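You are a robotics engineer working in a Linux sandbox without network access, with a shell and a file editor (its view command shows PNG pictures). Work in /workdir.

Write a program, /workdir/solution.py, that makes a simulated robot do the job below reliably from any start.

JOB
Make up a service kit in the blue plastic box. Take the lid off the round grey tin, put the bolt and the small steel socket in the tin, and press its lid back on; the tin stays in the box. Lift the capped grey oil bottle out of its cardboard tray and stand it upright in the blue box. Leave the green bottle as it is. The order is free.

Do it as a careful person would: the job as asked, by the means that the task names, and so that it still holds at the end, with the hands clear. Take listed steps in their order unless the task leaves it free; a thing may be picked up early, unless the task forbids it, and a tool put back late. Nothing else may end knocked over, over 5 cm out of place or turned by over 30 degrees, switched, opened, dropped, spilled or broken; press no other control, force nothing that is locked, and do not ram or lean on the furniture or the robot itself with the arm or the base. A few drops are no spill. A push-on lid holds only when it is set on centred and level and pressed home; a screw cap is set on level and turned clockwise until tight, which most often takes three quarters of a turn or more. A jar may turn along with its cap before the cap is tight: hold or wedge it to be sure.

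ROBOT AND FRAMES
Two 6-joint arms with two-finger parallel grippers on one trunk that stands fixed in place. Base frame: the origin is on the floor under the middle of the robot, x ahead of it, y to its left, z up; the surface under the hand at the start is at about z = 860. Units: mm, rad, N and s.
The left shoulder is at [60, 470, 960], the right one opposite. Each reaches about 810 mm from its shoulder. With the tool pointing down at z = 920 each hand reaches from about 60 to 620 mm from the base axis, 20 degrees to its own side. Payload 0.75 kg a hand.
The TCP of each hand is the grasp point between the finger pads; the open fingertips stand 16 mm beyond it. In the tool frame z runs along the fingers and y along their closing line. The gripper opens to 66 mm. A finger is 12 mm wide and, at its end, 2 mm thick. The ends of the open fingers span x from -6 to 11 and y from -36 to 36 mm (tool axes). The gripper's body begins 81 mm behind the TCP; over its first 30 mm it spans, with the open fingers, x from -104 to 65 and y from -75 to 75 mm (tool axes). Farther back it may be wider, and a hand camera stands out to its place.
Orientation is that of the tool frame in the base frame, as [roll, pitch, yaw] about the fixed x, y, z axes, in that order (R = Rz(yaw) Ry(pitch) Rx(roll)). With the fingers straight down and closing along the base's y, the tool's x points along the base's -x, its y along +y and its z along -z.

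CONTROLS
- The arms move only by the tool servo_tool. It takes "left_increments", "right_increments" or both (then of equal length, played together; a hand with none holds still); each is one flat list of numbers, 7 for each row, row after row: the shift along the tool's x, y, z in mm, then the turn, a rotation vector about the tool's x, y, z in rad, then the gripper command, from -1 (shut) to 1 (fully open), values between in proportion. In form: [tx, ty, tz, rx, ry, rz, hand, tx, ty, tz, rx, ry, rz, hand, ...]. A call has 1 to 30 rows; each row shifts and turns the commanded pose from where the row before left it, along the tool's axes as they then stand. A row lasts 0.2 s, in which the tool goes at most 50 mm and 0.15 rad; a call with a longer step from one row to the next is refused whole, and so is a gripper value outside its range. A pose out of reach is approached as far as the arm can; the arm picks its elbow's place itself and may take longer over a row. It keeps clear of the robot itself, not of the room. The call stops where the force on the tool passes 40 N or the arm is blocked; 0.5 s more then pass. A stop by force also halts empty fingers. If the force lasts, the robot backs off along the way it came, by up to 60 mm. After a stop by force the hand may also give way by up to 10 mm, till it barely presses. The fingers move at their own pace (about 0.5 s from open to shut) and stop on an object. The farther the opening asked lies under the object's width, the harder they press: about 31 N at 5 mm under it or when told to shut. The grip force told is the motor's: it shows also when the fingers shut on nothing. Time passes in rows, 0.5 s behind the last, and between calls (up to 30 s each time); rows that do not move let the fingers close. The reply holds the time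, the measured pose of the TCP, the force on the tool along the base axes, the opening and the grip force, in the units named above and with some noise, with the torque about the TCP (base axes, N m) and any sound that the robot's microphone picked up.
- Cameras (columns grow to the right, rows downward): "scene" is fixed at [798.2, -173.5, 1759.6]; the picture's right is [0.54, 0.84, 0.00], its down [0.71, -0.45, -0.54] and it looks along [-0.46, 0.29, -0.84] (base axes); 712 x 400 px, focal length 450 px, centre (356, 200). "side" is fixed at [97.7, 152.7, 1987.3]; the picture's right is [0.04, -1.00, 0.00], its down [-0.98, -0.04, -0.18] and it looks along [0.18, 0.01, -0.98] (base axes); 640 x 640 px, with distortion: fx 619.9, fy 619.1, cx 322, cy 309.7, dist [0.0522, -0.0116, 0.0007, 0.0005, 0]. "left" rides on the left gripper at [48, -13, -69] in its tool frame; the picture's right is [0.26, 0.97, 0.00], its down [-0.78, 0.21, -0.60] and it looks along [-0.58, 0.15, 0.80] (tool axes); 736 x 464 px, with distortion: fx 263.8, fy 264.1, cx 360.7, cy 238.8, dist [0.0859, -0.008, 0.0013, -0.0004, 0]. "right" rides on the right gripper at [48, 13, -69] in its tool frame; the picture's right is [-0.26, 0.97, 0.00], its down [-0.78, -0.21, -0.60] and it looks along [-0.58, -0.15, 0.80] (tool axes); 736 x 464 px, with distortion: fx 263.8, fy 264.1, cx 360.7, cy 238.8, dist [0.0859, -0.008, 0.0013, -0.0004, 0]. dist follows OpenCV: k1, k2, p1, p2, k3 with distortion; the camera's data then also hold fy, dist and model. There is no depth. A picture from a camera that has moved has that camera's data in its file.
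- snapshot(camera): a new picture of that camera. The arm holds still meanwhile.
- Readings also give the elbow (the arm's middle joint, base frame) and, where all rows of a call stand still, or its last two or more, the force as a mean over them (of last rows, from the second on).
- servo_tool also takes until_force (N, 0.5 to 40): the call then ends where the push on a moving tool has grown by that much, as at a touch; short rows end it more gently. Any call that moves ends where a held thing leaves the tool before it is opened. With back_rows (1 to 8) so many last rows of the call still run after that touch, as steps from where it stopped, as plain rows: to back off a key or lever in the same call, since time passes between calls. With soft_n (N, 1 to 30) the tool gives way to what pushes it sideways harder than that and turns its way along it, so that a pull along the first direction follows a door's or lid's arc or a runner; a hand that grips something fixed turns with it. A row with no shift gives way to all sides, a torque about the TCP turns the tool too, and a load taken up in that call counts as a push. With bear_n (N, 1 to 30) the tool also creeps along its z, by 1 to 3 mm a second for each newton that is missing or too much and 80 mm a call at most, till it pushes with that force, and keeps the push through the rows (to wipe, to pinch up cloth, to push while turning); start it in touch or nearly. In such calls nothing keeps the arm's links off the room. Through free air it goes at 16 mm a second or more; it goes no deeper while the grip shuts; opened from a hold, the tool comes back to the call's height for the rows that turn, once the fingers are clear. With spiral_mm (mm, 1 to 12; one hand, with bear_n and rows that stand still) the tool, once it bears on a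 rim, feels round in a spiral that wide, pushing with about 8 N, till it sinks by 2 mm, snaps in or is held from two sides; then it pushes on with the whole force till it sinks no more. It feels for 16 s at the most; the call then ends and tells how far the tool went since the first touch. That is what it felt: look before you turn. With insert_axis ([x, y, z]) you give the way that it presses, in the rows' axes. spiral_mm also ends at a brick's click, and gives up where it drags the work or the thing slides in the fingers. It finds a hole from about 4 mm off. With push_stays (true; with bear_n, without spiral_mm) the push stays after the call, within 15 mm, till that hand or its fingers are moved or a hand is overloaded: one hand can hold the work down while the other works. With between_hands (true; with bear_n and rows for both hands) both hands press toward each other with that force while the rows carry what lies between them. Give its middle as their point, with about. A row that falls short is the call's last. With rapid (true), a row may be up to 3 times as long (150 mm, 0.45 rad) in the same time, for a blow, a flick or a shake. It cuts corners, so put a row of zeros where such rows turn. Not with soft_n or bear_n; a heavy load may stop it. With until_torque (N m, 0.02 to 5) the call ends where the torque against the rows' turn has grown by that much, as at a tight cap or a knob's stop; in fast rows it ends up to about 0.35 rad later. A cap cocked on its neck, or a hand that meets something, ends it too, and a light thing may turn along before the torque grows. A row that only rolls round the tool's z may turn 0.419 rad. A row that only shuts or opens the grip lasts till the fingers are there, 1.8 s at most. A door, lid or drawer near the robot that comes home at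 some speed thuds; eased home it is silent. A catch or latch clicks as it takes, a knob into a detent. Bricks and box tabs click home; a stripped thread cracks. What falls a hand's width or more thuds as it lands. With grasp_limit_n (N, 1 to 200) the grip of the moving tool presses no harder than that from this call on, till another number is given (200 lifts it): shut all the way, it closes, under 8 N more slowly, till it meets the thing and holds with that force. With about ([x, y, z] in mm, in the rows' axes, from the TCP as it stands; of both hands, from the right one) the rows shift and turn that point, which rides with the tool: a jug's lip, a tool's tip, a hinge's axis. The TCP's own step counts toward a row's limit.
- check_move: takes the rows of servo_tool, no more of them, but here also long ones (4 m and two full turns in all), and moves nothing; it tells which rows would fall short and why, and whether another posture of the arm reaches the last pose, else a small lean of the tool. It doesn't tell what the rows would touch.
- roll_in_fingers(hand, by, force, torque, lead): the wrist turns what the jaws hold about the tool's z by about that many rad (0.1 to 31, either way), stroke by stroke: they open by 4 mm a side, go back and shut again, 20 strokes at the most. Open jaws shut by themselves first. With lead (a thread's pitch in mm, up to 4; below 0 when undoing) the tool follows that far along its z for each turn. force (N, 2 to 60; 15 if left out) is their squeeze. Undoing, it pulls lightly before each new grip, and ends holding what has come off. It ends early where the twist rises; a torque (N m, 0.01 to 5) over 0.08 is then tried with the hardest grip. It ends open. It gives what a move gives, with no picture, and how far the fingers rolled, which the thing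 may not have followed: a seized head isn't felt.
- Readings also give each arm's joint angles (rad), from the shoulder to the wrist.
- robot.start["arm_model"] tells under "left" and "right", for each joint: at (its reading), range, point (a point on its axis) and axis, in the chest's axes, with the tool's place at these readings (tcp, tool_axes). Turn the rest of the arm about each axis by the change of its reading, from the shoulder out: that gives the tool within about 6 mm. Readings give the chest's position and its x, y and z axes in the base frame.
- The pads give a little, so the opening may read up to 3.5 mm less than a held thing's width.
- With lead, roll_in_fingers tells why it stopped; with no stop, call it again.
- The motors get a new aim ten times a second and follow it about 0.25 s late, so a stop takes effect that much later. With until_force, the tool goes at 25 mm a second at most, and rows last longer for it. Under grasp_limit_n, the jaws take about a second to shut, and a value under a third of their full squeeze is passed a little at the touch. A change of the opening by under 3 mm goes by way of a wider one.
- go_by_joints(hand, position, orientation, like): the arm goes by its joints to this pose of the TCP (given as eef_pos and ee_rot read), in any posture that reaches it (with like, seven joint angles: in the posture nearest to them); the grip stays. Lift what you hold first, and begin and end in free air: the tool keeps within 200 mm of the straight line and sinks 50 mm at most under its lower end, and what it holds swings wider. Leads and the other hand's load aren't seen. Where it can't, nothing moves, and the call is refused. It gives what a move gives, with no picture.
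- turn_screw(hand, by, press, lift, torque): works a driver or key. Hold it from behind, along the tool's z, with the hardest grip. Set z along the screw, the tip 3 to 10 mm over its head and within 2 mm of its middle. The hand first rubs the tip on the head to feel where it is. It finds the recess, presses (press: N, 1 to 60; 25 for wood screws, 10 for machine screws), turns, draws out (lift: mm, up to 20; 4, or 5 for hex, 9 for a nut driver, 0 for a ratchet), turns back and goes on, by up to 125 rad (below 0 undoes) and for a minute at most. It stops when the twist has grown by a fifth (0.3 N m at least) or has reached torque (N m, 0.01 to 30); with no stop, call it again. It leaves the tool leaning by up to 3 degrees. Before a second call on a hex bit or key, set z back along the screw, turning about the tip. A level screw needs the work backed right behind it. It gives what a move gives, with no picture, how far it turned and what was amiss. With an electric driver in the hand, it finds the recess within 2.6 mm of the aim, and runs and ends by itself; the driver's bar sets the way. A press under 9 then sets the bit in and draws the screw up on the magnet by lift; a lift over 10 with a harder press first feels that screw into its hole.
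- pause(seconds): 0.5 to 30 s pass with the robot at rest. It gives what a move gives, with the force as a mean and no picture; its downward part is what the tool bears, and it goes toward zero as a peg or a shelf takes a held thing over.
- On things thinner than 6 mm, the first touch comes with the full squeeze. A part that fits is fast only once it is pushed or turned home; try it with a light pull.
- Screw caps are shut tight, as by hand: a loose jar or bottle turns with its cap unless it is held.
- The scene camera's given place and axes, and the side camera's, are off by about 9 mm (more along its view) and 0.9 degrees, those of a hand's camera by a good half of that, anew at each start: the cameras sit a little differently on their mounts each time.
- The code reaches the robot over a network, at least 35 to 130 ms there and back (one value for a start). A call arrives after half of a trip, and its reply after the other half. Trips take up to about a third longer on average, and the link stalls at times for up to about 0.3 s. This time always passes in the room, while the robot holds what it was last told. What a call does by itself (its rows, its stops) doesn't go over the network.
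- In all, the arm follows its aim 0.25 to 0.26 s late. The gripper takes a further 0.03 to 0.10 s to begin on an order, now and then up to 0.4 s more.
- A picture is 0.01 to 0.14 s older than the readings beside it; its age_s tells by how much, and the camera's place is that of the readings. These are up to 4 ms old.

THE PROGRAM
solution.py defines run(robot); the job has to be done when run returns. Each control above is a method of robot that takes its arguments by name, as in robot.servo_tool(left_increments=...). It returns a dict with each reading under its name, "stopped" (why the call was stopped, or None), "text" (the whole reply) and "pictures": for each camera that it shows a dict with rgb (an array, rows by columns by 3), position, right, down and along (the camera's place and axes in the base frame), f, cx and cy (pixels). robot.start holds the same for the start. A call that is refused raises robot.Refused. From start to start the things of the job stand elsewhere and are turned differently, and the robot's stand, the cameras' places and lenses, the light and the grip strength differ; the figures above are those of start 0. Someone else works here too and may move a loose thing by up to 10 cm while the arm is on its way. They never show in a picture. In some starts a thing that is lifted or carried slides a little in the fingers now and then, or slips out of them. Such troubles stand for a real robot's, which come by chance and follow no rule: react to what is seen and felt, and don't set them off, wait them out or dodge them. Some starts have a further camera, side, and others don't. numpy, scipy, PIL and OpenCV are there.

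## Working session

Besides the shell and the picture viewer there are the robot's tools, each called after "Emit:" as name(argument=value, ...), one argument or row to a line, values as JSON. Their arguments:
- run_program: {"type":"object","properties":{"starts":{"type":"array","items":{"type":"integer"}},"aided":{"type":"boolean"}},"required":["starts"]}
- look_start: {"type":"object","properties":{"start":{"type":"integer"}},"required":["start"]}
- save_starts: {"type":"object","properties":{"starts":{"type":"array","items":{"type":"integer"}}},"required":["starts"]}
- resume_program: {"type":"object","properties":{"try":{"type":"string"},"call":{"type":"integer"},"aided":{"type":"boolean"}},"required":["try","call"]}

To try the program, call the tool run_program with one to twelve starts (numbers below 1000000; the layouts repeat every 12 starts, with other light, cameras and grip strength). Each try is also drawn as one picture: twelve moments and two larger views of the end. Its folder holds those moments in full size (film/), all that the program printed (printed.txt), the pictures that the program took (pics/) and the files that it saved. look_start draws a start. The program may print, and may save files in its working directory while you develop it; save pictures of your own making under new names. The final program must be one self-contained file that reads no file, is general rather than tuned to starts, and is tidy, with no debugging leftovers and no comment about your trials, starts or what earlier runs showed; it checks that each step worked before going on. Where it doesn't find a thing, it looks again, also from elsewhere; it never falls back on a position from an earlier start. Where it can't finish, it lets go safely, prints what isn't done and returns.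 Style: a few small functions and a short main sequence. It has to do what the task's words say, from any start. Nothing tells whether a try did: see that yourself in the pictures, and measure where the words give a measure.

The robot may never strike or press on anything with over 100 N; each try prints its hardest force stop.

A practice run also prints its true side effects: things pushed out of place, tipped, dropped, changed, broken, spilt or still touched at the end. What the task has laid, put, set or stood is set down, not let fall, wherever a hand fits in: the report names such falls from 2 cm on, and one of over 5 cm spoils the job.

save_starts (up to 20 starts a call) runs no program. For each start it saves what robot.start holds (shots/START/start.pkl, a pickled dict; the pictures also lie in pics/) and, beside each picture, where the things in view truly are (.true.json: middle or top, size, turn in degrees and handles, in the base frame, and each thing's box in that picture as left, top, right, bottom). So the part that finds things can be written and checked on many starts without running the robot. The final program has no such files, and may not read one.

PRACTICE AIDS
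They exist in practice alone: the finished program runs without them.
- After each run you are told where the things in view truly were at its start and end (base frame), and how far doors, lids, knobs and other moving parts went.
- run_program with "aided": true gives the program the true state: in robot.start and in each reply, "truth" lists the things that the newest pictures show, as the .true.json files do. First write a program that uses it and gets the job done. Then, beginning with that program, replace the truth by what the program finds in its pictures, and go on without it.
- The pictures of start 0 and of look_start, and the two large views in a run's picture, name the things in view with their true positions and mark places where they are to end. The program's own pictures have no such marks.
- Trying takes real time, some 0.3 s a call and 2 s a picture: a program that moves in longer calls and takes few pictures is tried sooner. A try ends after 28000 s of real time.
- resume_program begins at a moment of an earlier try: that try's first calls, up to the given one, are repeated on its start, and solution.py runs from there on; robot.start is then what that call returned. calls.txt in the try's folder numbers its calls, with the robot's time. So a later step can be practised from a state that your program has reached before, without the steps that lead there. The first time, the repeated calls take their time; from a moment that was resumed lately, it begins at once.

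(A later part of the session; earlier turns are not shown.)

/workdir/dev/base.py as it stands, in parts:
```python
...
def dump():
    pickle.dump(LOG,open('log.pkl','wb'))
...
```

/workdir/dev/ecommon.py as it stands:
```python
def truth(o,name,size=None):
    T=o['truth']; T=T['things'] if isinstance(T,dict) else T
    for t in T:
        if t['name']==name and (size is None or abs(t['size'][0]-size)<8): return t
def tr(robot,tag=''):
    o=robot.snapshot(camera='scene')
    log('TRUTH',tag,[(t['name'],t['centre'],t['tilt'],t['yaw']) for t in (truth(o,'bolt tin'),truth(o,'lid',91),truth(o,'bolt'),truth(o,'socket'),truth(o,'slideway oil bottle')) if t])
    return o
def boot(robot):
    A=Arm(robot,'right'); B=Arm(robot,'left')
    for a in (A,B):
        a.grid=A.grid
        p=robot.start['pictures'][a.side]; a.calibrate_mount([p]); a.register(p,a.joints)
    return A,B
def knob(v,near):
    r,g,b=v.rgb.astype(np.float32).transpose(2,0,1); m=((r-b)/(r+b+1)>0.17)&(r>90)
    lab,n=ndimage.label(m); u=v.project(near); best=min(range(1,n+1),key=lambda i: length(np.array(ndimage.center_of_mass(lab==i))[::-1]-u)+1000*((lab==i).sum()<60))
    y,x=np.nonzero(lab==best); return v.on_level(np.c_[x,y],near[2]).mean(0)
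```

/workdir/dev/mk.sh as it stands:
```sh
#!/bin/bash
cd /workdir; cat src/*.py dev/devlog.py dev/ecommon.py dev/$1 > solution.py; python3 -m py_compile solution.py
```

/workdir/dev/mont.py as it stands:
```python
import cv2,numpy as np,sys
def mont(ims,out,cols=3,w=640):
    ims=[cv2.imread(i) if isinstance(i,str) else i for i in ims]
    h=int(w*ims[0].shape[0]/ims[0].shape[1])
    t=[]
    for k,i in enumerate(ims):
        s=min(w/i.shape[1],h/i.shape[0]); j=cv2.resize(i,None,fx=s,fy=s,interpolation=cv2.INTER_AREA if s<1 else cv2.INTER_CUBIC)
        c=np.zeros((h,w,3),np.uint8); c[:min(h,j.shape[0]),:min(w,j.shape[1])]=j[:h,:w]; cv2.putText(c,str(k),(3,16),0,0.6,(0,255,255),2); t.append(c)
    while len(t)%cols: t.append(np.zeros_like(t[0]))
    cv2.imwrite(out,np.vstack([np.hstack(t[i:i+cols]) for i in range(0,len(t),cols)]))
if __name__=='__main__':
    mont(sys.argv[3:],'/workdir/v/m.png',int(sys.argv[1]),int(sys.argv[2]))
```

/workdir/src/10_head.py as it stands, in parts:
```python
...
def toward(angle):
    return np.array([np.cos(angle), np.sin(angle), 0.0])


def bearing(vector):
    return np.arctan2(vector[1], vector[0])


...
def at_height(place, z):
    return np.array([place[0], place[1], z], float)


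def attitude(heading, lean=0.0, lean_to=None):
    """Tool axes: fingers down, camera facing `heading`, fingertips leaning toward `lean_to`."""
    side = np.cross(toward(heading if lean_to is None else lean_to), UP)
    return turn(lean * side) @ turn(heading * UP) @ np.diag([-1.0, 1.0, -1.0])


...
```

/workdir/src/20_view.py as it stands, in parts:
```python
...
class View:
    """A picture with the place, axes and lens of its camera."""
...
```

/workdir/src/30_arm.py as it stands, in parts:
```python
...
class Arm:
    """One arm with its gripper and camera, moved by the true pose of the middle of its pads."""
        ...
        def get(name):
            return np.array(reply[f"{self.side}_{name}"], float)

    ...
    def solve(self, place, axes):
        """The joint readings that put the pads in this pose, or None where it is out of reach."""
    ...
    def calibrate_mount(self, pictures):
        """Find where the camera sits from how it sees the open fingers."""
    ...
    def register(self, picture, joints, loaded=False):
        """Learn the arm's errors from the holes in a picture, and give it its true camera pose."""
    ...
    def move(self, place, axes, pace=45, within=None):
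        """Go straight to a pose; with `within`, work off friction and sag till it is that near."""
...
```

Emit:
run_program(
  starts=[0,1,2,3,4,5,6,7,8,9,10,11],
  aided=true,
)

```text
start 0: the program ran to its end; ended at 52 s after 38 calls; force stops 0; side effects: none; picture: runs/009_start0/film.png
truly, at the start (base frame, mm): bolt tin middle [450.0, -130.0, 899.0], turned -90.0 degrees; bolt middle [275.0, -54.0, 869.0], turned -31.0 degrees; socket middle [259.0, 136.0, 874.0], turned -120.0 degrees; slideway oil bottle middle [443.0, 230.0, 974.0], turned -92.0 degrees; box top [450.0, -70.0, 864.0], turned -90.0 degrees; coolant bottle middle [464.0, 490.0, 974.0], turned -131.0 degrees; lid middle [443.0, 230.0, 1078.0], turned -92.0 degrees; lid middle [450.0, -130.0, 942.0], turned -90.0 degrees; parts box middle [450.0, -70.0, 897.0], turned -90.0 degrees; spare cardboard tray middle [430.0, 340.0, 886.0], turned 0.0 degrees; inspection card middle [595.0, -190.0, 860.0], turned -86.0 degrees; lid middle [464.0, 490.0, 1078.0], turned -131.0 degrees
truly, at the end (base frame, mm): bolt tin middle [450.0, -130.0, 899.0], turned -90.0 degrees; bolt middle [275.0, -54.0, 869.0], turned -31.0 degrees; socket middle [259.0, 136.0, 874.0], turned -120.0 degrees; slideway oil bottle middle [443.0, 230.0, 974.0], turned -92.0 degrees; box top [450.0, -70.0, 864.0], turned -90.0 degrees; coolant bottle middle [464.0, 490.0, 974.0], turned -131.0 degrees; lid middle [443.0, 230.0, 1078.0], turned -92.0 degrees; lid middle [464.0, 490.0, 1078.0], turned -131.0 degrees; tarnished aluminium block middle [330.0, -500.0, 870.0], turned -90.0 degrees; spare cardboard tray middle [430.0, 340.0, 886.0], turned 0.0 degrees; aluminium block middle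 [597.0, 335.0, 908.0], turned -90.0 degrees; aluminium block middle [597.0, 334.0, 889.0], turned -90.0 degrees; aluminium block middle [597.0, 335.0, 870.0], turned -90.0 degrees; aluminium block middle [655.0, 334.0, 908.0], turned -90.0 degrees; aluminium block middle [655.0, 334.0, 889.0], turned -90.0 degrees; aluminium block middle [597.0, 435.0, 908.0], turned -90.0 degrees
truly, parts that move: bench scale tare button slides from 0 (shut) to 2 (open) mm: -0 at the start, -0 to -0 on the way, -0 at the end

start 1: the program ran to its end; ended at 51 s after 39 calls; force stops 0; side effects: none; picture: runs/009_start1/film.png
truly, at the start (base frame, mm): bolt tin middle [450.0, -130.0, 899.0], turned -90.0 degrees; bolt middle [238.0, 106.0, 869.0], turned -40.0 degrees; socket middle [284.0, 189.0, 874.0], turned 162.0 degrees; slideway oil bottle middle [469.0, 192.0, 974.0], turned 109.0 degrees; box top [450.0, -70.0, 864.0], turned -90.0 degrees; coolant bottle middle [473.0, 486.0, 974.0], turned -110.0 degrees; lid middle [469.0, 192.0, 1078.0], turned 109.0 degrees; lid middle [450.0, -130.0, 942.0], turned -90.0 degrees; parts box middle [450.0, -70.0, 897.0], turned -90.0 degrees; spare cardboard tray middle [430.0, 340.0, 886.0], turned 0.0 degrees; lid middle [473.0, 486.0, 1078.0], turned -110.0 degrees; inspection card middle [595.0, -190.0, 860.0], turned -86.0 degrees
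truly, at the end (base frame, mm): bolt tin middle [450.0, -130.0, 899.0], turned -90.0 degrees; bolt middle [238.0, 106.0, 869.0], turned -40.0 degrees; socket middle [284.0, 189.0, 874.0], turned 162.0 degrees; slideway oil bottle middle [469.0, 192.0, 974.0], turned 109.0 degrees; box top [450.0, -70.0, 864.0], turned -90.0 degrees; coolant bottle middle [473.0, 486.0, 974.0], turned -110.0 degrees; lid middle [469.0, 192.0, 1078.0], turned 109.0 degrees; tarnished aluminium block middle [330.0, -500.0, 870.0], turned -90.0 degrees; lid middle [473.0, 486.0, 1078.0], turned -110.0 degrees; aluminium block middle [597.0, 335.0, 908.0], turned -90.0 degrees; spare cardboard tray middle [430.0, 340.0, 886.0], turned 0.0 degrees; aluminium block middle [597.0, 334.0, 889.0], turned -90.0 degrees; aluminium block middle [655.0, 334.0, 908.0], turned -90.0 degrees; aluminium block middle [597.0, 335.0, 870.0], turned -90.0 degrees; aluminium block middle [655.0, 334.0, 889.0], turned -90.0 degrees; aluminium block middle [450.0, -500.0, 870.0], turned -90.0 degrees
truly, parts that move: bench scale tare button slides from 0 (shut) to 2 (open) mm: -0 at the start, -0 to -0 on the way, -0 at the end

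start 2: the program ran to its end; ended at 52 s after 38 calls; force stops 0; side effects: none; picture: runs/009_start2/film.png
truly, at the start (base frame, mm): bolt tin middle [450.0, -180.0, 899.0], turned -90.0 degrees; bolt middle [240.0, -39.0, 869.0], turned 136.0 degrees; socket middle [272.0, 84.0, 874.0], turned -7.0 degrees; slideway oil bottle middle [482.0, 224.0, 974.0], turned -68.0 degrees; box top [450.0, -120.0, 864.0], turned -90.0 degrees; coolant bottle middle [473.0, 383.0, 974.0], turned -41.0 degrees; lid middle [450.0, -180.0, 942.0], turned -90.0 degrees; lid middle [482.0, 224.0, 1078.0], turned -68.0 degrees; parts box middle [450.0, -120.0, 897.0], turned -90.0 degrees; spare cardboard tray middle [430.0, 290.0, 886.0], turned 0.0 degrees; lid middle [473.0, 383.0, 1078.0], turned -42.0 degrees; inspection card middle [595.0, -240.0, 860.0], turned -86.0 degrees; sanding block middle [640.0, -100.0, 875.0], turned -5.0 degrees; aluminium block middle [597.0, 285.0, 908.0], turned -90.0 degrees; tarnished aluminium block middle [330.0, -550.0, 870.0], turned -90.0 degrees; aluminium block middle [597.0, 284.0, 889.0], turned -90.0 degrees
truly, at the end (base frame, mm): bolt tin middle [450.0, -180.0, 899.0], turned -90.0 degrees; bolt middle [240.0, -39.0, 869.0], turned 136.0 degrees; socket middle [272.0, 84.0, 874.0], turned -7.0 degrees; slideway oil bottle middle [482.0, 224.0, 974.0], turned -68.0 degrees; box top [450.0, -120.0, 864.0], turned -90.0 degrees; coolant bottle middle [473.0, 383.0, 974.0], turned -41.0 degrees; lid middle [482.0, 224.0, 1078.0], turned -68.0 degrees; lid middle [473.0, 383.0, 1078.0], turned -42.0 degrees; aluminium block middle [597.0, 285.0, 908.0], turned -90.0 degrees; spare cardboard tray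 middle [430.0, 290.0, 886.0], turned 0.0 degrees; aluminium block middle [597.0, 284.0, 889.0], turned -90.0 degrees; aluminium block middle [654.0, 285.0, 908.0], turned -90.0 degrees; tarnished aluminium block middle [330.0, -550.0, 870.0], turned -90.0 degrees; aluminium block middle [597.0, 285.0, 870.0], turned -90.0 degrees; aluminium block middle [597.0, 386.0, 908.0], turned -90.0 degrees; aluminium block middle [654.0, 285.0, 889.0], turned -90.0 degrees
truly, parts that move: bench scale tare button slides from 0 (shut) to 2 (open) mm: -0 at the start, -0 to -0 on the way, -0 at the end

start 3: the program ran to its end; ended at 53 s after 39 calls; force stops 0; side effects: none; picture: runs/009_start3/film.png
truly, at the start (base frame, mm): bolt tin middle [450.0, -180.0, 899.0], turned -90.0 degrees; bolt middle [254.0, 43.0, 869.0], turned 81.0 degrees; socket middle [249.0, 155.0, 874.0], turned 84.0 degrees; slideway oil bottle middle [434.0, 207.0, 974.0], turned 41.0 degrees; box top [450.0, -120.0, 864.0], turned -90.0 degrees; coolant bottle middle [465.0, 408.0, 974.0], turned -51.0 degrees; lid middle [434.0, 207.0, 1078.0], turned 41.0 degrees; lid middle [450.0, -180.0, 942.0], turned -90.0 degrees; parts box middle [450.0, -120.0, 897.0], turned -90.0 degrees; spare cardboard tray middle [430.0, 290.0, 886.0], turned 0.0 degrees; lid middle [465.0, 408.0, 1078.0], turned -51.0 degrees; inspection card middle [595.0, -240.0, 860.0], turned -86.0 degrees; aluminium block middle [597.0, 285.0, 908.0], turned -90.0 degrees; aluminium block middle [597.0, 284.0, 889.0], turned -90.0 degrees
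truly, at the end (base frame, mm): bolt tin middle [450.0, -180.0, 899.0], turned -90.0 degrees; bolt middle [254.0, 43.0, 869.0], turned 81.0 degrees; socket middle [249.0, 155.0, 874.0], turned 84.0 degrees; slideway oil bottle middle [434.0, 207.0, 974.0], turned 41.0 degrees; box top [450.0, -120.0, 864.0], turned -90.0 degrees; coolant bottle middle [465.0, 408.0, 974.0], turned -51.0 degrees; lid middle [434.0, 207.0, 1078.0], turned 41.0 degrees; lid middle [465.0, 408.0, 1078.0], turned -51.0 degrees; spare cardboard tray middle [430.0, 290.0, 886.0], turned 0.0 degrees; aluminium block middle [597.0, 285.0, 908.0], turned -90.0 degrees; tarnished aluminium block middle [330.0, -550.0, 870.0], turned -90.0 degrees; aluminium block middle [597.0, 284.0, 889.0], turned -90.0 degrees; aluminium block middle [597.0, 285.0, 870.0], turned -90.0 degrees; aluminium block middle [655.0, 284.0, 908.0], turned -90.0 degrees; aluminium block middle [597.0, 385.0, 908.0], turned -90.0 degrees; lid middle [450.0, -180.0, 942.0], turned -90.0 degrees
truly, parts that move: bench scale tare button slides from 0 (shut) to 2 (open) mm: -0 at the start, -0 to -0 on the way, -0 at the end

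start 4: the program ran to its end; ended at 52 s after 39 calls; force stops 0; side effects: none; picture: runs/009_start4/film.png
truly, at the start (base frame, mm): bolt tin middle [450.0, -130.0, 899.0], turned -90.0 degrees; bolt middle [281.0, 27.0, 869.0], turned -82.0 degrees; socket middle [246.0, 145.0, 874.0], turned 17.0 degrees; slideway oil bottle middle [450.0, 170.0, 974.0], turned -173.0 degrees; box top [450.0, -70.0, 864.0], turned -90.0 degrees; coolant bottle middle [436.0, 299.0, 974.0], turned 89.0 degrees; lid middle [450.0, 170.0, 1078.0], turned -173.0 degrees; lid middle [436.0, 299.0, 1078.0], turned 89.0 degrees; lid middle [450.0, -130.0, 942.0], turned -90.0 degrees; parts box middle [450.0, -70.0, 897.0], turned -90.0 degrees; spare cardboard tray middle [430.0, 340.0, 886.0], turned 0.0 degrees; inspection card middle [595.0, -190.0, 860.0], turned -86.0 degrees
truly, at the end (base frame, mm): bolt tin middle [450.0, -130.0, 899.0], turned -90.0 degrees; bolt middle [281.0, 27.0, 869.0], turned -82.0 degrees; socket middle [246.0, 145.0, 874.0], turned 17.0 degrees; slideway oil bottle middle [450.0, 170.0, 974.0], turned -173.0 degrees; box top [450.0, -70.0, 864.0], turned -90.0 degrees; coolant bottle middle [436.0, 299.0, 974.0], turned 89.0 degrees; lid middle [450.0, 170.0, 1078.0], turned -173.0 degrees; lid middle [436.0, 299.0, 1078.0], turned 89.0 degrees; tarnished aluminium block middle [330.0, -500.0, 870.0], turned -90.0 degrees; spare cardboard tray middle [430.0, 340.0, 886.0], turned 0.0 degrees; aluminium block middle [597.0, 335.0, 908.0], turned -90.0 degrees; aluminium block middle [597.0, 334.0, 889.0], turned -90.0 degrees; parts box middle [450.0, -70.0, 897.0], turned -90.0 degrees; aluminium block middle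 [450.0, -500.0, 870.0], turned -90.0 degrees; aluminium block middle [597.0, 335.0, 870.0], turned -90.0 degrees; aluminium block middle [655.0, 334.0, 908.0], turned -90.0 degrees
truly, parts that move: bench scale tare button slides from 0 (shut) to 2 (open) mm: -0 at the start, -0 to -0 on the way, -0 at the end

start 5: the program ran to its end; ended at 54 s after 37 calls; force stops 0; side effects: none; picture: runs/009_start5/film.png
truly, at the start (base frame, mm): bolt tin middle [446.0, -178.0, 899.0], turned -88.0 degrees; bolt middle [237.0, 56.0, 869.0], turned -38.0 degrees; socket middle [406.0, 128.0, 874.0], turned 146.0 degrees; slideway oil bottle middle [400.0, 240.0, 974.0], turned -42.0 degrees; box top [444.0, -118.0, 864.0], turned -88.0 degrees; coolant bottle middle [392.0, 549.0, 974.0], turned -113.0 degrees; lid middle [400.0, 240.0, 1078.0], turned -42.0 degrees; lid middle [446.0, -178.0, 942.0], turned -88.0 degrees; parts box middle [444.0, -118.0, 897.0], turned -88.0 degrees; spare cardboard tray middle [430.0, 390.0, 886.0], turned 0.0 degrees; inspection card middle [595.0, -140.0, 860.0], turned -86.0 degrees; tarnished aluminium block middle [330.0, -450.0, 870.0], turned -90.0 degrees
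truly, at the end (base frame, mm): bolt tin middle [446.0, -178.0, 899.0], turned -88.0 degrees; bolt middle [237.0, 56.0, 869.0], turned -38.0 degrees; socket middle [406.0, 128.0, 874.0], turned 146.0 degrees; slideway oil bottle middle [400.0, 240.0, 974.0], turned -42.0 degrees; box top [444.0, -118.0, 864.0], turned -88.0 degrees; coolant bottle middle [392.0, 549.0, 974.0], turned -113.0 degrees; lid middle [400.0, 240.0, 1078.0], turned -42.0 degrees; tarnished aluminium block middle [330.0, -450.0, 870.0], turned -90.0 degrees; spare cardboard tray middle [430.0, 390.0, 886.0], turned 0.0 degrees; lid middle [392.0, 549.0, 1078.0], turned -113.0 degrees; aluminium block middle [450.0, -450.0, 870.0], turned -90.0 degrees; lid middle [446.0, -178.0, 942.0], turned -88.0 degrees; aluminium block middle [597.0, 385.0, 908.0], turned -90.0 degrees; aluminium block middle [597.0, 384.0, 889.0], turned -90.0 degrees; aluminium block middle [597.0, 385.0, 870.0], turned -90.0 degrees; aluminium block middle [654.0, 385.0, 908.0], turned -90.0 degrees

start 6: the program ran to its end; ended at 52 s after 38 calls; force stops 0; side effects: none; picture: runs/009_start6/film.png
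truly, at the start (base frame, mm): bolt tin middle [445.0, -151.0, 899.0], turned -87.0 degrees; bolt middle [263.0, -27.0, 869.0], turned -120.0 degrees; socket middle [284.0, 44.0, 874.0], turned -17.0 degrees; slideway oil bottle middle [456.0, 252.0, 974.0], turned -20.0 degrees; box top [442.0, -91.0, 864.0], turned -87.0 degrees; coolant bottle middle [466.0, 479.0, 974.0], turned -106.0 degrees; lid middle [445.0, -151.0, 942.0], turned -87.0 degrees; lid middle [456.0, 252.0, 1078.0], turned -20.0 degrees; parts box middle [442.0, -91.0, 897.0], turned -87.0 degrees; inspection card middle [595.0, -190.0, 860.0], turned -86.0 degrees; spare cardboard tray middle [430.0, 340.0, 886.0], turned 0.0 degrees; tarnished aluminium block middle [330.0, -500.0, 870.0], turned -90.0 degrees; aluminium block middle [450.0, -500.0, 870.0], turned -90.0 degrees; sanding block middle [640.0, -50.0, 875.0], turned -5.0 degrees
truly, at the end (base frame, mm): bolt tin middle [445.0, -151.0, 899.0], turned -87.0 degrees; bolt middle [263.0, -27.0, 869.0], turned -120.0 degrees; socket middle [284.0, 44.0, 874.0], turned -17.0 degrees; slideway oil bottle middle [456.0, 252.0, 974.0], turned -20.0 degrees; box top [442.0, -91.0, 864.0], turned -87.0 degrees; coolant bottle middle [466.0, 479.0, 974.0], turned -106.0 degrees; lid middle [456.0, 252.0, 1078.0], turned -20.0 degrees; lid middle [466.0, 479.0, 1078.0], turned -106.0 degrees; spare cardboard tray middle [430.0, 340.0, 886.0], turned 0.0 degrees; aluminium block middle [597.0, 335.0, 908.0], turned -90.0 degrees; tarnished aluminium block middle [330.0, -500.0, 870.0], turned -90.0 degrees; aluminium block middle [597.0, 334.0, 889.0], turned -90.0 degrees; aluminium block middle [597.0, 335.0, 870.0], turned -90.0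 degrees; aluminium block middle [654.0, 335.0, 908.0], turned -90.0 degrees; aluminium block middle [597.0, 436.0, 908.0], turned -90.0 degrees; aluminium block middle [654.0, 335.0, 889.0], turned -90.0 degrees
truly, parts that move: bench scale tare button slides from 0 (shut) to 2 (open) mm: -0 at the start, -0 to -0 on the way, -0 at the end

start 7: the program ran to its end; ended at 54 s after 39 calls; force stops 0; side effects: none; picture: runs/009_start7/film.png
truly, at the start (base frame, mm): bolt tin middle [459.0, -44.0, 899.0], turned 101.0 degrees; bolt middle [279.0, 56.0, 869.0], turned 101.0 degrees; socket middle [275.0, 145.0, 874.0], turned -90.0 degrees; slideway oil bottle middle [463.0, 242.0, 974.0], turned -44.0 degrees; box top [470.0, -103.0, 864.0], turned 101.0 degrees; coolant bottle middle [505.0, 410.0, 974.0], turned 163.0 degrees; lid middle [463.0, 242.0, 1078.0], turned -44.0 degrees; lid middle [459.0, -44.0, 942.0], turned 101.0 degrees; parts box middle [470.0, -103.0, 897.0], turned 101.0 degrees; lid middle [505.0, 410.0, 1078.0], turned 163.0 degrees; spare cardboard tray middle [480.0, 390.0, 886.0], turned 0.0 degrees
truly, at the end (base frame, mm): bolt tin middle [459.0, -44.0, 899.0], turned 101.0 degrees; bolt middle [279.0, 56.0, 869.0], turned 101.0 degrees; socket middle [275.0, 145.0, 874.0], turned -90.0 degrees; slideway oil bottle middle [463.0, 242.0, 974.0], turned -44.0 degrees; coolant bottle middle [505.0, 410.0, 974.0], turned 163.0 degrees; lid middle [463.0, 242.0, 1078.0], turned -44.0 degrees; lid middle [505.0, 410.0, 1078.0], turned 163.0 degrees; tarnished aluminium block middle [380.0, -450.0, 870.0], turned -90.0 degrees; spare cardboard tray middle [480.0, 390.0, 886.0], turned 0.0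 degrees; aluminium block middle [647.0, 385.0, 908.0], turned -90.0 degrees; aluminium block middle [647.0, 384.0, 889.0], turned -90.0 degrees; lid middle [459.0, -44.0, 942.0], turned 101.0 degrees; aluminium block middle [647.0, 385.0, 870.0], turned -90.0 degrees; aluminium block middle [704.0, 385.0, 908.0], turned -90.0 degrees; aluminium block middle [500.0, -450.0, 870.0], turned -90.0 degrees; aluminium block middle [704.0, 385.0, 889.0], turned -90.0 degrees
truly, parts that move: bench scale tare button slides from 0 (shut) to 2 (open) mm: -0 at the start, -0 to -0 on the way, -0 at the end

start 8: the program ran to its end; ended at 49 s after 36 calls; force stops 0; side effects: none; picture: runs/009_start8/film.png
truly, at the start (base frame, mm): bolt tin middle [450.0, -130.0, 899.0], turned -90.0 degrees; bolt middle [300.0, -129.0, 869.0], turned 101.0 degrees; socket middle [265.0, 152.0, 874.0], turned -155.0 degrees; slideway oil bottle middle [401.0, 284.0, 974.0], turned 122.0 degrees; box top [450.0, -70.0, 864.0], turned -90.0 degrees; coolant bottle middle [436.0, 449.0, 974.0], turned -96.0 degrees; lid middle [401.0, 284.0, 1078.0], turned 122.0 degrees; lid middle [450.0, -130.0, 942.0], turned -90.0 degrees; parts box middle [450.0, -70.0, 897.0], turned -90.0 degrees; spare cardboard tray middle [430.0, 340.0, 886.0], turned 0.0 degrees; lid middle [436.0, 449.0, 1078.0], turned -96.0 degrees; inspection card middle [595.0, -190.0, 860.0], turned -86.0 degrees
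truly, at the end (base frame, mm): bolt tin middle [450.0, -130.0, 899.0], turned -90.0 degrees; bolt middle [300.0, -129.0, 869.0], turned 101.0 degrees; socket middle [265.0, 152.0, 874.0], turned -155.0 degrees; slideway oil bottle middle [401.0, 284.0, 974.0], turned 122.0 degrees; box top [450.0, -70.0, 864.0], turned -90.0 degrees; coolant bottle middle [436.0, 449.0, 974.0], turned -96.0 degrees; lid middle [401.0, 284.0, 1078.0], turned 122.0 degrees; lid middle [436.0, 449.0, 1078.0], turned -96.0 degrees; spare cardboard tray middle [430.0, 340.0, 886.0], turned 0.0 degrees; tarnished aluminium block middle [330.0, -500.0, 870.0], turned -90.0 degrees; aluminium block middle [597.0, 335.0, 908.0], turned -90.0 degrees; aluminium block middle [597.0, 334.0, 889.0], turned -90.0 degrees; aluminium block middle [597.0, 335.0, 870.0], turned -90.0 degrees; aluminium block middle [597.0, 436.0, 908.0], turned -90.0 degrees; aluminium block middle [450.0, -500.0, 870.0], turned -90.0 degrees; aluminium block middle [654.0, 335.0, 908.0], turned -90.0 degrees
truly, parts that move: bench scale tare button slides from 0 (shut) to 2 (open) mm: -0 at the start, -0 to -0 on the way, -0 at the end

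start 9: the program ran to its end; ended at 51 s after 37 calls; force stops 0; side effects: none; picture: runs/009_start9/film.png
truly, at the start (base frame, mm): bolt tin middle [450.0, -130.0, 899.0], turned -90.0 degrees; bolt middle [241.0, -3.0, 869.0], turned -121.0 degrees; socket middle [280.0, -68.0, 874.0], turned 166.0 degrees; slideway oil bottle middle [444.0, 250.0, 974.0], turned -143.0 degrees; box top [450.0, -70.0, 864.0], turned -90.0 degrees; coolant bottle middle [421.0, 365.0, 974.0], turned 178.0 degrees; lid middle [444.0, 250.0, 1078.0], turned -143.0 degrees; lid middle [450.0, -130.0, 942.0], turned -90.0 degrees; parts box middle [450.0, -70.0, 897.0], turned -90.0 degrees; lid middle [421.0, 365.0, 1078.0], turned 178.0 degrees; spare cardboard tray middle [430.0, 340.0, 886.0], turned 0.0 degrees; inspection card middle [595.0, -190.0, 860.0], turned -86.0 degrees; tarnished aluminium block middle [330.0, -500.0, 870.0], turned -90.0 degrees; aluminium block middle [450.0, -500.0, 870.0], turned -90.0 degrees; sanding block middle [640.0, -50.0, 875.0], turned -5.0 degrees
truly, at the end (base frame, mm): bolt tin middle [450.0, -130.0, 899.0], turned -90.0 degrees; bolt middle [241.0, -3.0, 869.0], turned -121.0 degrees; socket middle [280.0, -68.0, 874.0], turned 166.0 degrees; slideway oil bottle middle [444.0, 250.0, 974.0], turned -143.0 degrees; box top [450.0, -70.0, 864.0], turned -90.0 degrees; coolant bottle middle [421.0, 365.0, 974.0], turned 178.0 degrees; lid middle [444.0, 250.0, 1078.0], turned -143.0 degrees; lid middle [421.0, 365.0, 1078.0], turned 178.0 degrees; spare cardboard tray middle [430.0, 340.0, 886.0], turned 0.0 degrees; aluminium block middle [597.0, 335.0, 908.0], turned -90.0 degrees; tarnished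 aluminium block middle [330.0, -500.0, 870.0], turned -90.0 degrees; aluminium block middle [597.0, 334.0, 889.0], turned -90.0 degrees; aluminium block middle [654.0, 335.0, 908.0], turned -90.0 degrees; aluminium block middle [597.0, 335.0, 870.0], turned -90.0 degrees; aluminium block middle [597.0, 436.0, 908.0], turned -90.0 degrees; aluminium block middle [654.0, 335.0, 889.0], turned -90.0 degrees
truly, parts that move: bench scale tare button slides from 0 (shut) to 2 (open) mm: -0 at the start, -0 to -0 on the way, -0 at the end

start 10: the program ran to its end; ended at 47 s after 33 calls; force stops 0; side effects: none; picture: runs/009_start10/film.png
truly, at the start (base frame, mm): bolt tin middle [500.0, -130.0, 899.0], turned -90.0 degrees; bolt middle [323.0, -111.0, 869.0], turned 142.0 degrees; socket middle [356.0, -52.0, 874.0], turned 153.0 degrees; slideway oil bottle middle [500.0, 194.0, 974.0], turned -97.0 degrees; box top [500.0, -70.0, 864.0], turned -90.0 degrees; coolant bottle middle [461.0, 379.0, 974.0], turned 52.0 degrees; lid middle [500.0, 194.0, 1078.0], turned -97.0 degrees; lid middle [500.0, -130.0, 942.0], turned -90.0 degrees; parts box middle [500.0, -70.0, 897.0], turned -90.0 degrees; lid middle [461.0, 379.0, 1078.0], turned 52.0 degrees; tarnished aluminium block middle [380.0, -500.0, 870.0], turned -90.0 degrees; inspection card middle [645.0, -190.0, 860.0], turned -86.0 degrees; spare cardboard tray middle [480.0, 340.0, 886.0], turned 0.0 degrees
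truly, at the end (base frame, mm): bolt tin middle [500.0, -130.0, 899.0], turned -90.0 degrees; bolt middle [323.0, -111.0, 869.0], turned 142.0 degrees; socket middle [356.0, -52.0, 874.0], turned 153.0 degrees; slideway oil bottle middle [500.0, 194.0, 974.0], turned -97.0 degrees; box top [500.0, -70.0, 864.0], turned -90.0 degrees; coolant bottle middle [461.0, 379.0, 974.0], turned 52.0 degrees; lid middle [500.0, 194.0, 1078.0], turned -97.0 degrees; lid middle [461.0, 379.0, 1078.0], turned 52.0 degrees; spare cardboard tray middle [480.0, 340.0, 886.0], turned 0.0 degrees; aluminium block middle [647.0, 335.0, 908.0], turned -90.0 degrees; tarnished aluminium block middle [380.0, -500.0, 870.0], turned -90.0 degrees; aluminium block middle [647.0, 334.0, 889.0], turned -90.0 degrees; aluminium block middle [647.0, 335.0, 870.0], turned -90.0 degrees; aluminium block middle [704.0, 335.0, 908.0], turned -90.0 degrees; parts box middle [500.0, -70.0, 897.0], turned -90.0 degrees; aluminium block middle [704.0, 335.0, 889.0], turned -90.0 degrees
truly, parts that move: bench scale tare button slides from 0 (shut) to 2 (open) mm: -0 at the start, -0 to -0 on the way, -0 at the end

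start 11: the program ran to its end; ended at 49 s after 36 calls; force stops 0; side effects: none; picture: runs/009_start11/film.png
truly, at the start (base frame, mm): bolt tin middle [450.0, -130.0, 899.0], turned -90.0 degrees; bolt middle [307.0, -130.0, 869.0], turned 104.0 degrees; socket middle [275.0, 25.0, 874.0], turned -179.0 degrees; slideway oil bottle middle [477.0, 179.0, 974.0], turned 102.0 degrees; box top [450.0, -70.0, 864.0], turned -90.0 degrees; coolant bottle middle [457.0, 364.0, 974.0], turned 169.0 degrees; lid middle [477.0, 179.0, 1078.0], turned 101.0 degrees; lid middle [450.0, -130.0, 942.0], turned -90.0 degrees; parts box middle [450.0, -70.0, 897.0], turned -90.0 degrees; lid middle [457.0, 364.0, 1078.0], turned 169.0 degrees; tarnished aluminium block middle [330.0, -500.0, 870.0], turned -90.0 degrees; spare cardboard tray middle [430.0, 340.0, 886.0], turned 0.0 degrees; inspection card middle [595.0, -190.0, 860.0], turned -86.0 degrees; aluminium block middle [450.0, -500.0, 870.0], turned -90.0 degrees; sanding block middle [640.0, -50.0, 875.0], turned -5.0 degrees
truly, at the end (base frame, mm): bolt tin middle [450.0, -130.0, 899.0], turned -90.0 degrees; bolt middle [307.0, -130.0, 869.0], turned 104.0 degrees; socket middle [275.0, 25.0, 874.0], turned -179.0 degrees; slideway oil bottle middle [477.0, 179.0, 974.0], turned 102.0 degrees; box top [450.0, -70.0, 864.0], turned -90.0 degrees; coolant bottle middle [457.0, 364.0, 974.0], turned 169.0 degrees; lid middle [477.0, 179.0, 1078.0], turned 101.0 degrees; lid middle [457.0, 364.0, 1078.0], turned 169.0 degrees; tarnished aluminium block middle [330.0, -500.0, 870.0], turned -90.0 degrees; aluminium block middle [597.0, 335.0, 908.0], turned -90.0 degrees; spare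 cardboard tray middle [430.0, 340.0, 886.0], turned 0.0 degrees; aluminium block middle [597.0, 334.0, 889.0], turned -90.0 degrees; aluminium block middle [654.0, 335.0, 908.0], turned -90.0 degrees; aluminium block middle [597.0, 335.0, 870.0], turned -90.0 degrees; aluminium block middle [654.0, 335.0, 889.0], turned -90.0 degrees; parts box middle [450.0, -70.0, 897.0], turned -90.0 degrees
truly, parts that move: bench scale tare button slides from 0 (shut) to 2 (open) mm: -0 at the start, -0 to -0 on the way, -0 at the end
```

```bash
cd /workdir; cat > dev/data.py <<'E'
import pickle,glob,sys,os,json
sys.path.insert(0,'/workdir/dev')
for f in sorted(glob.glob('/workdir/src/*.py')): exec(compile(open(f).read(),f,'exec'))
from mont import mont
np.set_printoptions(precision=1, suppress=True, linewidth=200)
def log(*a): pass
def things_of(t): return t['things'] if isinstance(t,dict) else t
def load(run):
    D=pickle.load(open(f'/workdir/runs/{run}/views.pkl','rb')); V={}
    for i,k in enumerate(D['views']):
        A=k['axes']
        v=View(dict(rgb=cv2.imdecode(k['png'],1),position=k['place'],right=A[:,0],down=A[:,1],along=A[:,2],f=k['focal'][0],fy=k['focal'][1],cx=k['centre'][0],cy=k['centre'][1],dist=k['lens']))
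        v.tag=k['tag']; v.truth=k['truth']; V[k['tag'] if k['tag'] not in V else k['tag']+str(i)]=v
    return V,D
def true(T,name,size=None):
    for t in T:
        if t['name']==name and 'centre' in t and (size is None or abs(t['size'][0]-size)<8): return np.array(t['centre']),np.radians(t['yaw'])
def bgr(i): return np.ascontiguousarray(i[...,::-1])
def lab(i,t):
    i=i.copy(); cv2.putText(i,t,(30,18),0,0.7,(0,255,255),2); return i
E
for s in 0 1 2 3 4 5 6 7 8 9 10 11; do echo $s $(cat runs/009_start$s/dev.txt | sed 's/right/R/;s/left/L/;s/, /\//;s/[()]//g;s/np.int64//g' | tr '\n' ';'); done
cat > dev/s1.py <<'E'
from data import *
V,D=load(sys.argv[1]); mont([lab(bgr(v.rgb),k) for k,v in V.items() if k not in('scene0','side0','lstart','rstart')],'/workdir/v/m.png',4,480)
E
cd dev; python3 s1.py 009_start5
```

```text
0 L s1 4/4;L s2 None;L park 3/3;R s1 8/8;R s2 8/8;R park 12/12;R tin0 10/10;R tin1 6/7;R bolt0 6/6;R bolt1 3/3;L socket0 4/4;L socket1 4/4;L cap0 0/5;L cap1 None;
1 L s1 3/3;L s2 None;L park 2/2;R s1 7/8;R s2 9/9;R park 11/11;R tin0 8/8;R tin1 6/6;L bolt0 8/9;L bolt1 5/6;L socket0 3/3;L socket1 4/4;L cap0 5/5;L cap1 None;
2 L s1 7/7;L s2 None;L park 5/5;R s1 3/3;R s2 7/7;R park 8/8;R tin0 6/6;R tin1 4/5;R bolt0 5/5;R bolt1 5/6;L socket0 5/6;L socket1 4/4;L cap0 5/6;L cap1 3/4;
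3 L s1 3/3;L s2 None;L park 1/2;R s1 4/4;R s2 8/8;R park 9/9;R tin0 8/8;R tin1 4/4;L bolt0 5/5;L bolt1 3/3;L socket0 1/1;L socket1 1/1;L cap0 2/2;L cap1 0/1;
4 L s1 3/3;L s2 None;L park 3/3;R s1 9/9;R s2 9/9;R park 12/14;R tin0 6/7;R tin1 3/5;L bolt0 7/8;L bolt1 3/5;L socket0 5/5;L socket1 6/6;L cap0 4/4;L cap1 None;
5 L s1 8/8;L s2 1/1;L park 4/4;R s1 2/2;R s2 5/5;R park 7/7;R tin0 6/6;R tin1 4/4;L bolt0 9/9;L bolt1 6/6;L socket0 7/7;L cap0 7/7;L cap1 None;
6 L s1 5/5;L s2 None;L park 0/4;R s1 7/8;R s2 5/5;R park 9/9;R tin0 7/7;R tin1 3/4;R bolt0 4/5;R bolt1 3/4;L socket0 2/5;L socket1 0/5;L cap0 0/1;L cap1 0/3;
7 L s1 3/4;L s2 4/4;L park 3/3;R s1 3/3;R s2 9/9;R park 10/10;R tin0 8/8;R tin1 3/3;L bolt0 6/6;L bolt1 5/5;L socket0 3/4;L socket1 2/3;L cap0 2/2;L cap1 None;
8 L s1 4/4;L s2 None;L park 3/3;R s1 10/11;R s2 10/10;R park 12/12;R tin0 10/10;R tin1 8/8;R bolt0 7/9;L socket0 7/8;L socket1 7/7;L cap0 2/2;L cap1 1/1;
9 L s1 4/6;L s2 None;L park 3/4;R s1 4/5;R s2 6/6;R park 4/9;R tin0 5/6;R tin1 4/4;R bolt0 3/4;R bolt1 4/4;R socket0 4/5;R socket1 3/4;L cap0 4/4;L cap1 None;
10 L s1 6/7;L s2 1/1;L park 4/4;R s1 7/7;R s2 11/11;R park 6/6;R tin0 7/7;R tin1 0/4;R bolt0 4/5;R socket0 4/5;L cap0 3/4;L cap1 0/2;
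11 L s1 4/4;L s2 None;L park 4/4;R s1 8/9;R s2 9/9;R park 12/12;R tin0 9/9;R tin1 5/5;R bolt0 8/9;L socket0 8/8;L socket1 5/5;L cap0 5/5;L cap1 1/1;
```

View /workdir/v/m.png

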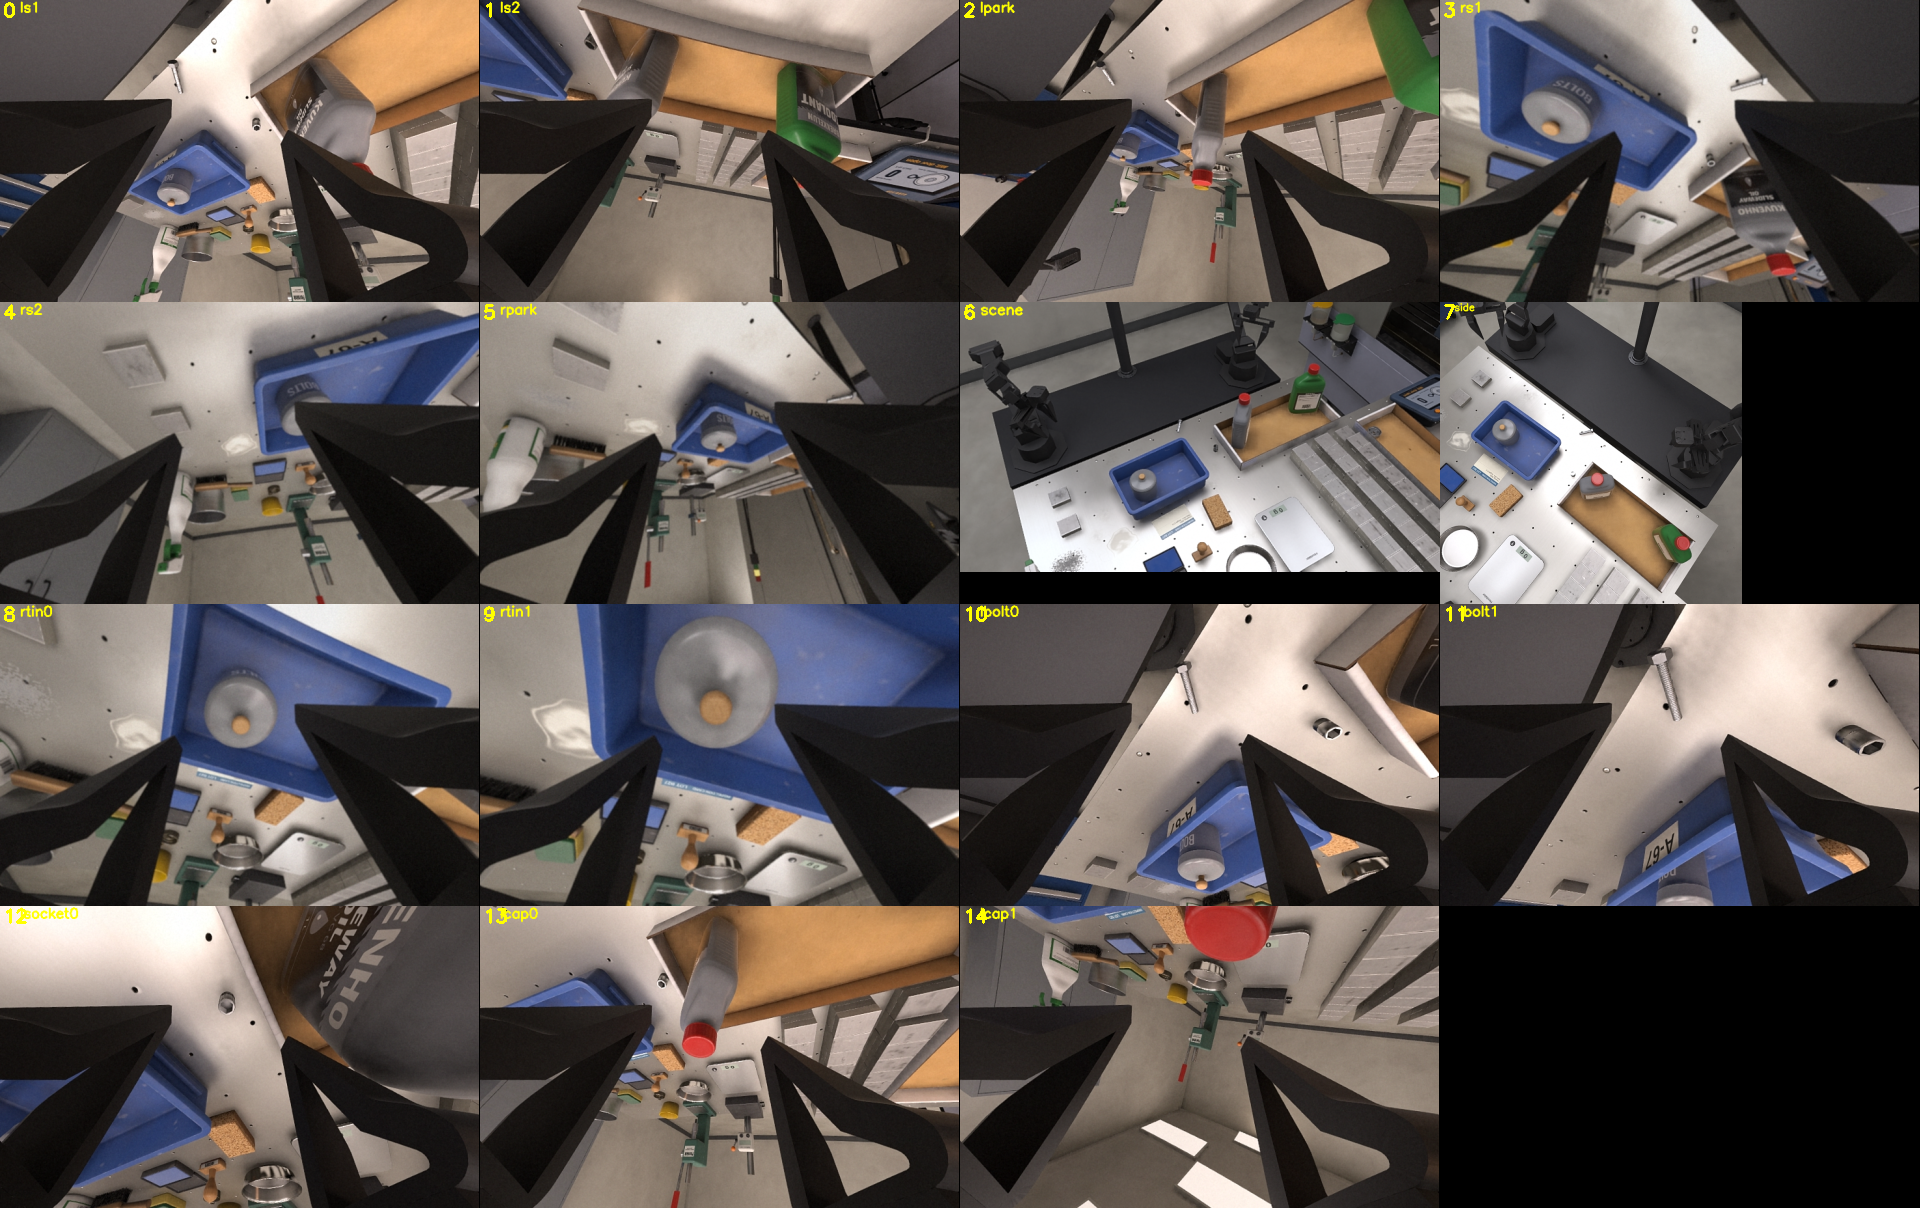

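```bash
cd /workdir; ls runs/009_start6 runs/009_start6/pics | head -40; head -c 600 runs/009_start6/calls.txt; python3 - <<'E'
import pickle
L=pickle.load(open('runs/009_start6/log.pkl','rb'))
print(type(L),len(L))
def show(x,d=0):
    if isinstance(x,dict): return {k:show(v,d+1) if d<1 else type(v).__name__ for k,v in x.items()}
    if isinstance(x,(list,tuple)): return [show(v,d) for v in x[:4]]
    return str(x)[:40]
print(str(show(L))[:2500])
E
cat runs/009_start6/pics/$(ls runs/009_start6/pics | grep 'left.json' | head -2 | tail -1)
```

```text
runs/009_start6:
calls.txt
dev.txt
film
film.png
pics
printed.txt
solution.py
views.pkl

runs/009_start6/pics:
000_left.json
000_left.png
000_right.json
000_right.png
000_scene.json
000_scene.png
000_side.json
000_side.png
003_left.json
003_left.png
005_left.json
005_left.png
008_left.json
008_left.png
010_right.json
010_right.png
013_right.json
013_right.png
015_right.json
015_right.png
016_scene.json
016_scene.png
017_side.json
017_side.png
019_right.json
019_right.png
021_right.json
021_right.png
026_right.json
1 5.6 s servo_tool
2 5.7 s snapshot
3 8.3 s servo_tool
4 8.4 s snapshot
5 10.8 s servo_tool
6 10.9 s snapshot
7 13.6 s servo_tool
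8 13.7 s snapshot
9 16.4 s servo_tool
10 16.4 s snapshot
11 18.9 s servo_tool
12 19.0 s snapshot
13 19.1 s snapshot
14 19.2 s snapshot
15 21.9 s servo_tool
16 21.9 s snapshot
17 23.2 s servo_tool
18 23.3 s snapshot
19 25.8 s servo_tool
20 27.9 s servo_tool
21 29.3 s servo_tool
22 29.3 s snapshot
23 30.6 s servo_tool
24 30.7 s snapshot
25 32.6 s servo_tool
26 35.6 s servo_tool
27 36.6 s servo_tool
28 39.5 s servo_tool
29 40.9 s servo_tool
30 41.0 s snapshot
31 42.4 s{"position": [204.2, 248.6, 1193.7], "right": [0.6297, 0.7769, -0.0011], "down": [0.5527, -0.4471, 0.7032], "along": [0.5458, -0.4435, -0.711], "f": 263.8, "cx": 360.7, "cy": 238.8, "fy": 264.1, "dist": [0.0859, -0.008, 0.0013, -0.0004, 0], "model": "radial", "age_s": 0.116}Traceback (most recent call last):
  File "<stdin>", line 2, in <module>
FileNotFoundError: [Errno 2] No such file or directory: 'runs/009_start6/log.pkl'
```

```bash
cd /workdir; cat > dev/devlog.py <<'E'
import pickle, time
np.set_printoptions(precision=1, suppress=True, linewidth=200)
_LOG=[None]
def log(*a):
    if _LOG[0] is None: _LOG[0]=open('dev.txt','w')
    print(*a,file=_LOG[0],flush=True)
def _pack(o):
    o=dict(o); o.pop('text',None)
    if o.get('pictures'): o['pictures']={k:dict(p,rgb=cv2.imencode('.png',np.ascontiguousarray(p['rgb'][...,:3]))[1]) for k,p in o['pictures'].items()}
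    return o
class Recorder:
    def __init__(s,robot):
        s.robot=robot; s.start=robot.start; s.Refused=robot.Refused; s.f=open('rec.pkl','wb'); s.tag=''; s.n=0; s.truth={}; s.put('start',{},robot.start)
    def put(s,name,k,o):
        T=o.get('truth')
        if T:
            for t in (T['things'] if isinstance(T,dict) else T):
                if 'centre' in t: s.truth[t['name']+('40' if t['name']=='lid' and max(t['size'])<60 else '')]=t
        pickle.dump((name,k,s.tag,_pack(o)),s.f); s.f.flush(); s.n+=1
    def __getattr__(s,name):
        def call(**k):
            o=getattr(s.robot,name)(**k); s.put(name,k,o); return o
        return call
E
cat > dev/e8.py <<'E'
def run(robot):
    robot=Recorder(robot)
    A=Arm(robot,'right'); B=Arm(robot,'left'); S=robot.start
    def look(a,tag):
        robot.tag=a.side[0]+tag; a.look()
    for a in (A,B):
        a.grid=A.grid; p=S['pictures'][a.side]; a.calibrate_mount([p]); a.register(p,a.joints)
    def go(a,p,h,l,tag=None,pace=45):
        p=np.array(p,float)
        for l2 in l+np.arange(0,0.7,0.1):
            R=attitude(h,l2)
            if a.solve(p,R) is not None:
                a.move(p,R,pace=pace)
                return look(a,tag) if tag else None
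        log('unreachable',a.side,tag,p)
    try:
        for a,s in ((B,1),(A,-1)):
            go(a,(300,s*110,1120),-s*1.3,0,'s1'); go(a,(230,s*200,1120),-s*0.6,-0.1,'s2'); go(a,(280,s*330,1130),s*0.1,0,'s3'); go(a,(240,s*380,1130),-s*1.1,0.15,'park')
        for c in ('scene','side'):
            if c in S['pictures']: robot.tag=c; robot.snapshot(camera=c)
        def at(n): return np.array(robot.truth[n]['centre'])
        tin=at('bolt tin'); h=bearing(tin-A.shoulder)
        go(A,at_height(tin-40*toward(h),1070),h,0,'tin0'); go(A,at_height(tin,1000),h,0,'tin1'); go(A,(250,-250,1080),0.9,0.2)
        for n in ('bolt','socket'):
            p=at(n); a=A if p[1]<20 else B; h=bearing(p-a.shoulder)
            if a is B: go(A,(220,-380,1100),0.9,0.5)
            go(a,at_height(p-20*toward(h),1120),h,0); go(a,at_height(p-20*toward(h),1010),h,0,n+'0')
            if p[0]<300: go(a,at_height(p,945),h,0,n+'1')
            go(a,at_height(p-20*toward(h),1120),h,0)
            go(a,(220,-380 if a is A else 380,1130),0.9 if a is A else -0.9,0.5)
        p=at('slideway oil bottle'); h=bearing(p-B.shoulder)
        go(B,at_height(p-90*toward(h),1160),h,0.3,'cap0'); go(B,at_height(p,1080)-70*attitude(h,1.0)[:,2],h,1.0,'cap1')
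    except Trouble as e: print('trouble',e)
E
dev/mk.sh e8.py
```

```text
(no output)
```

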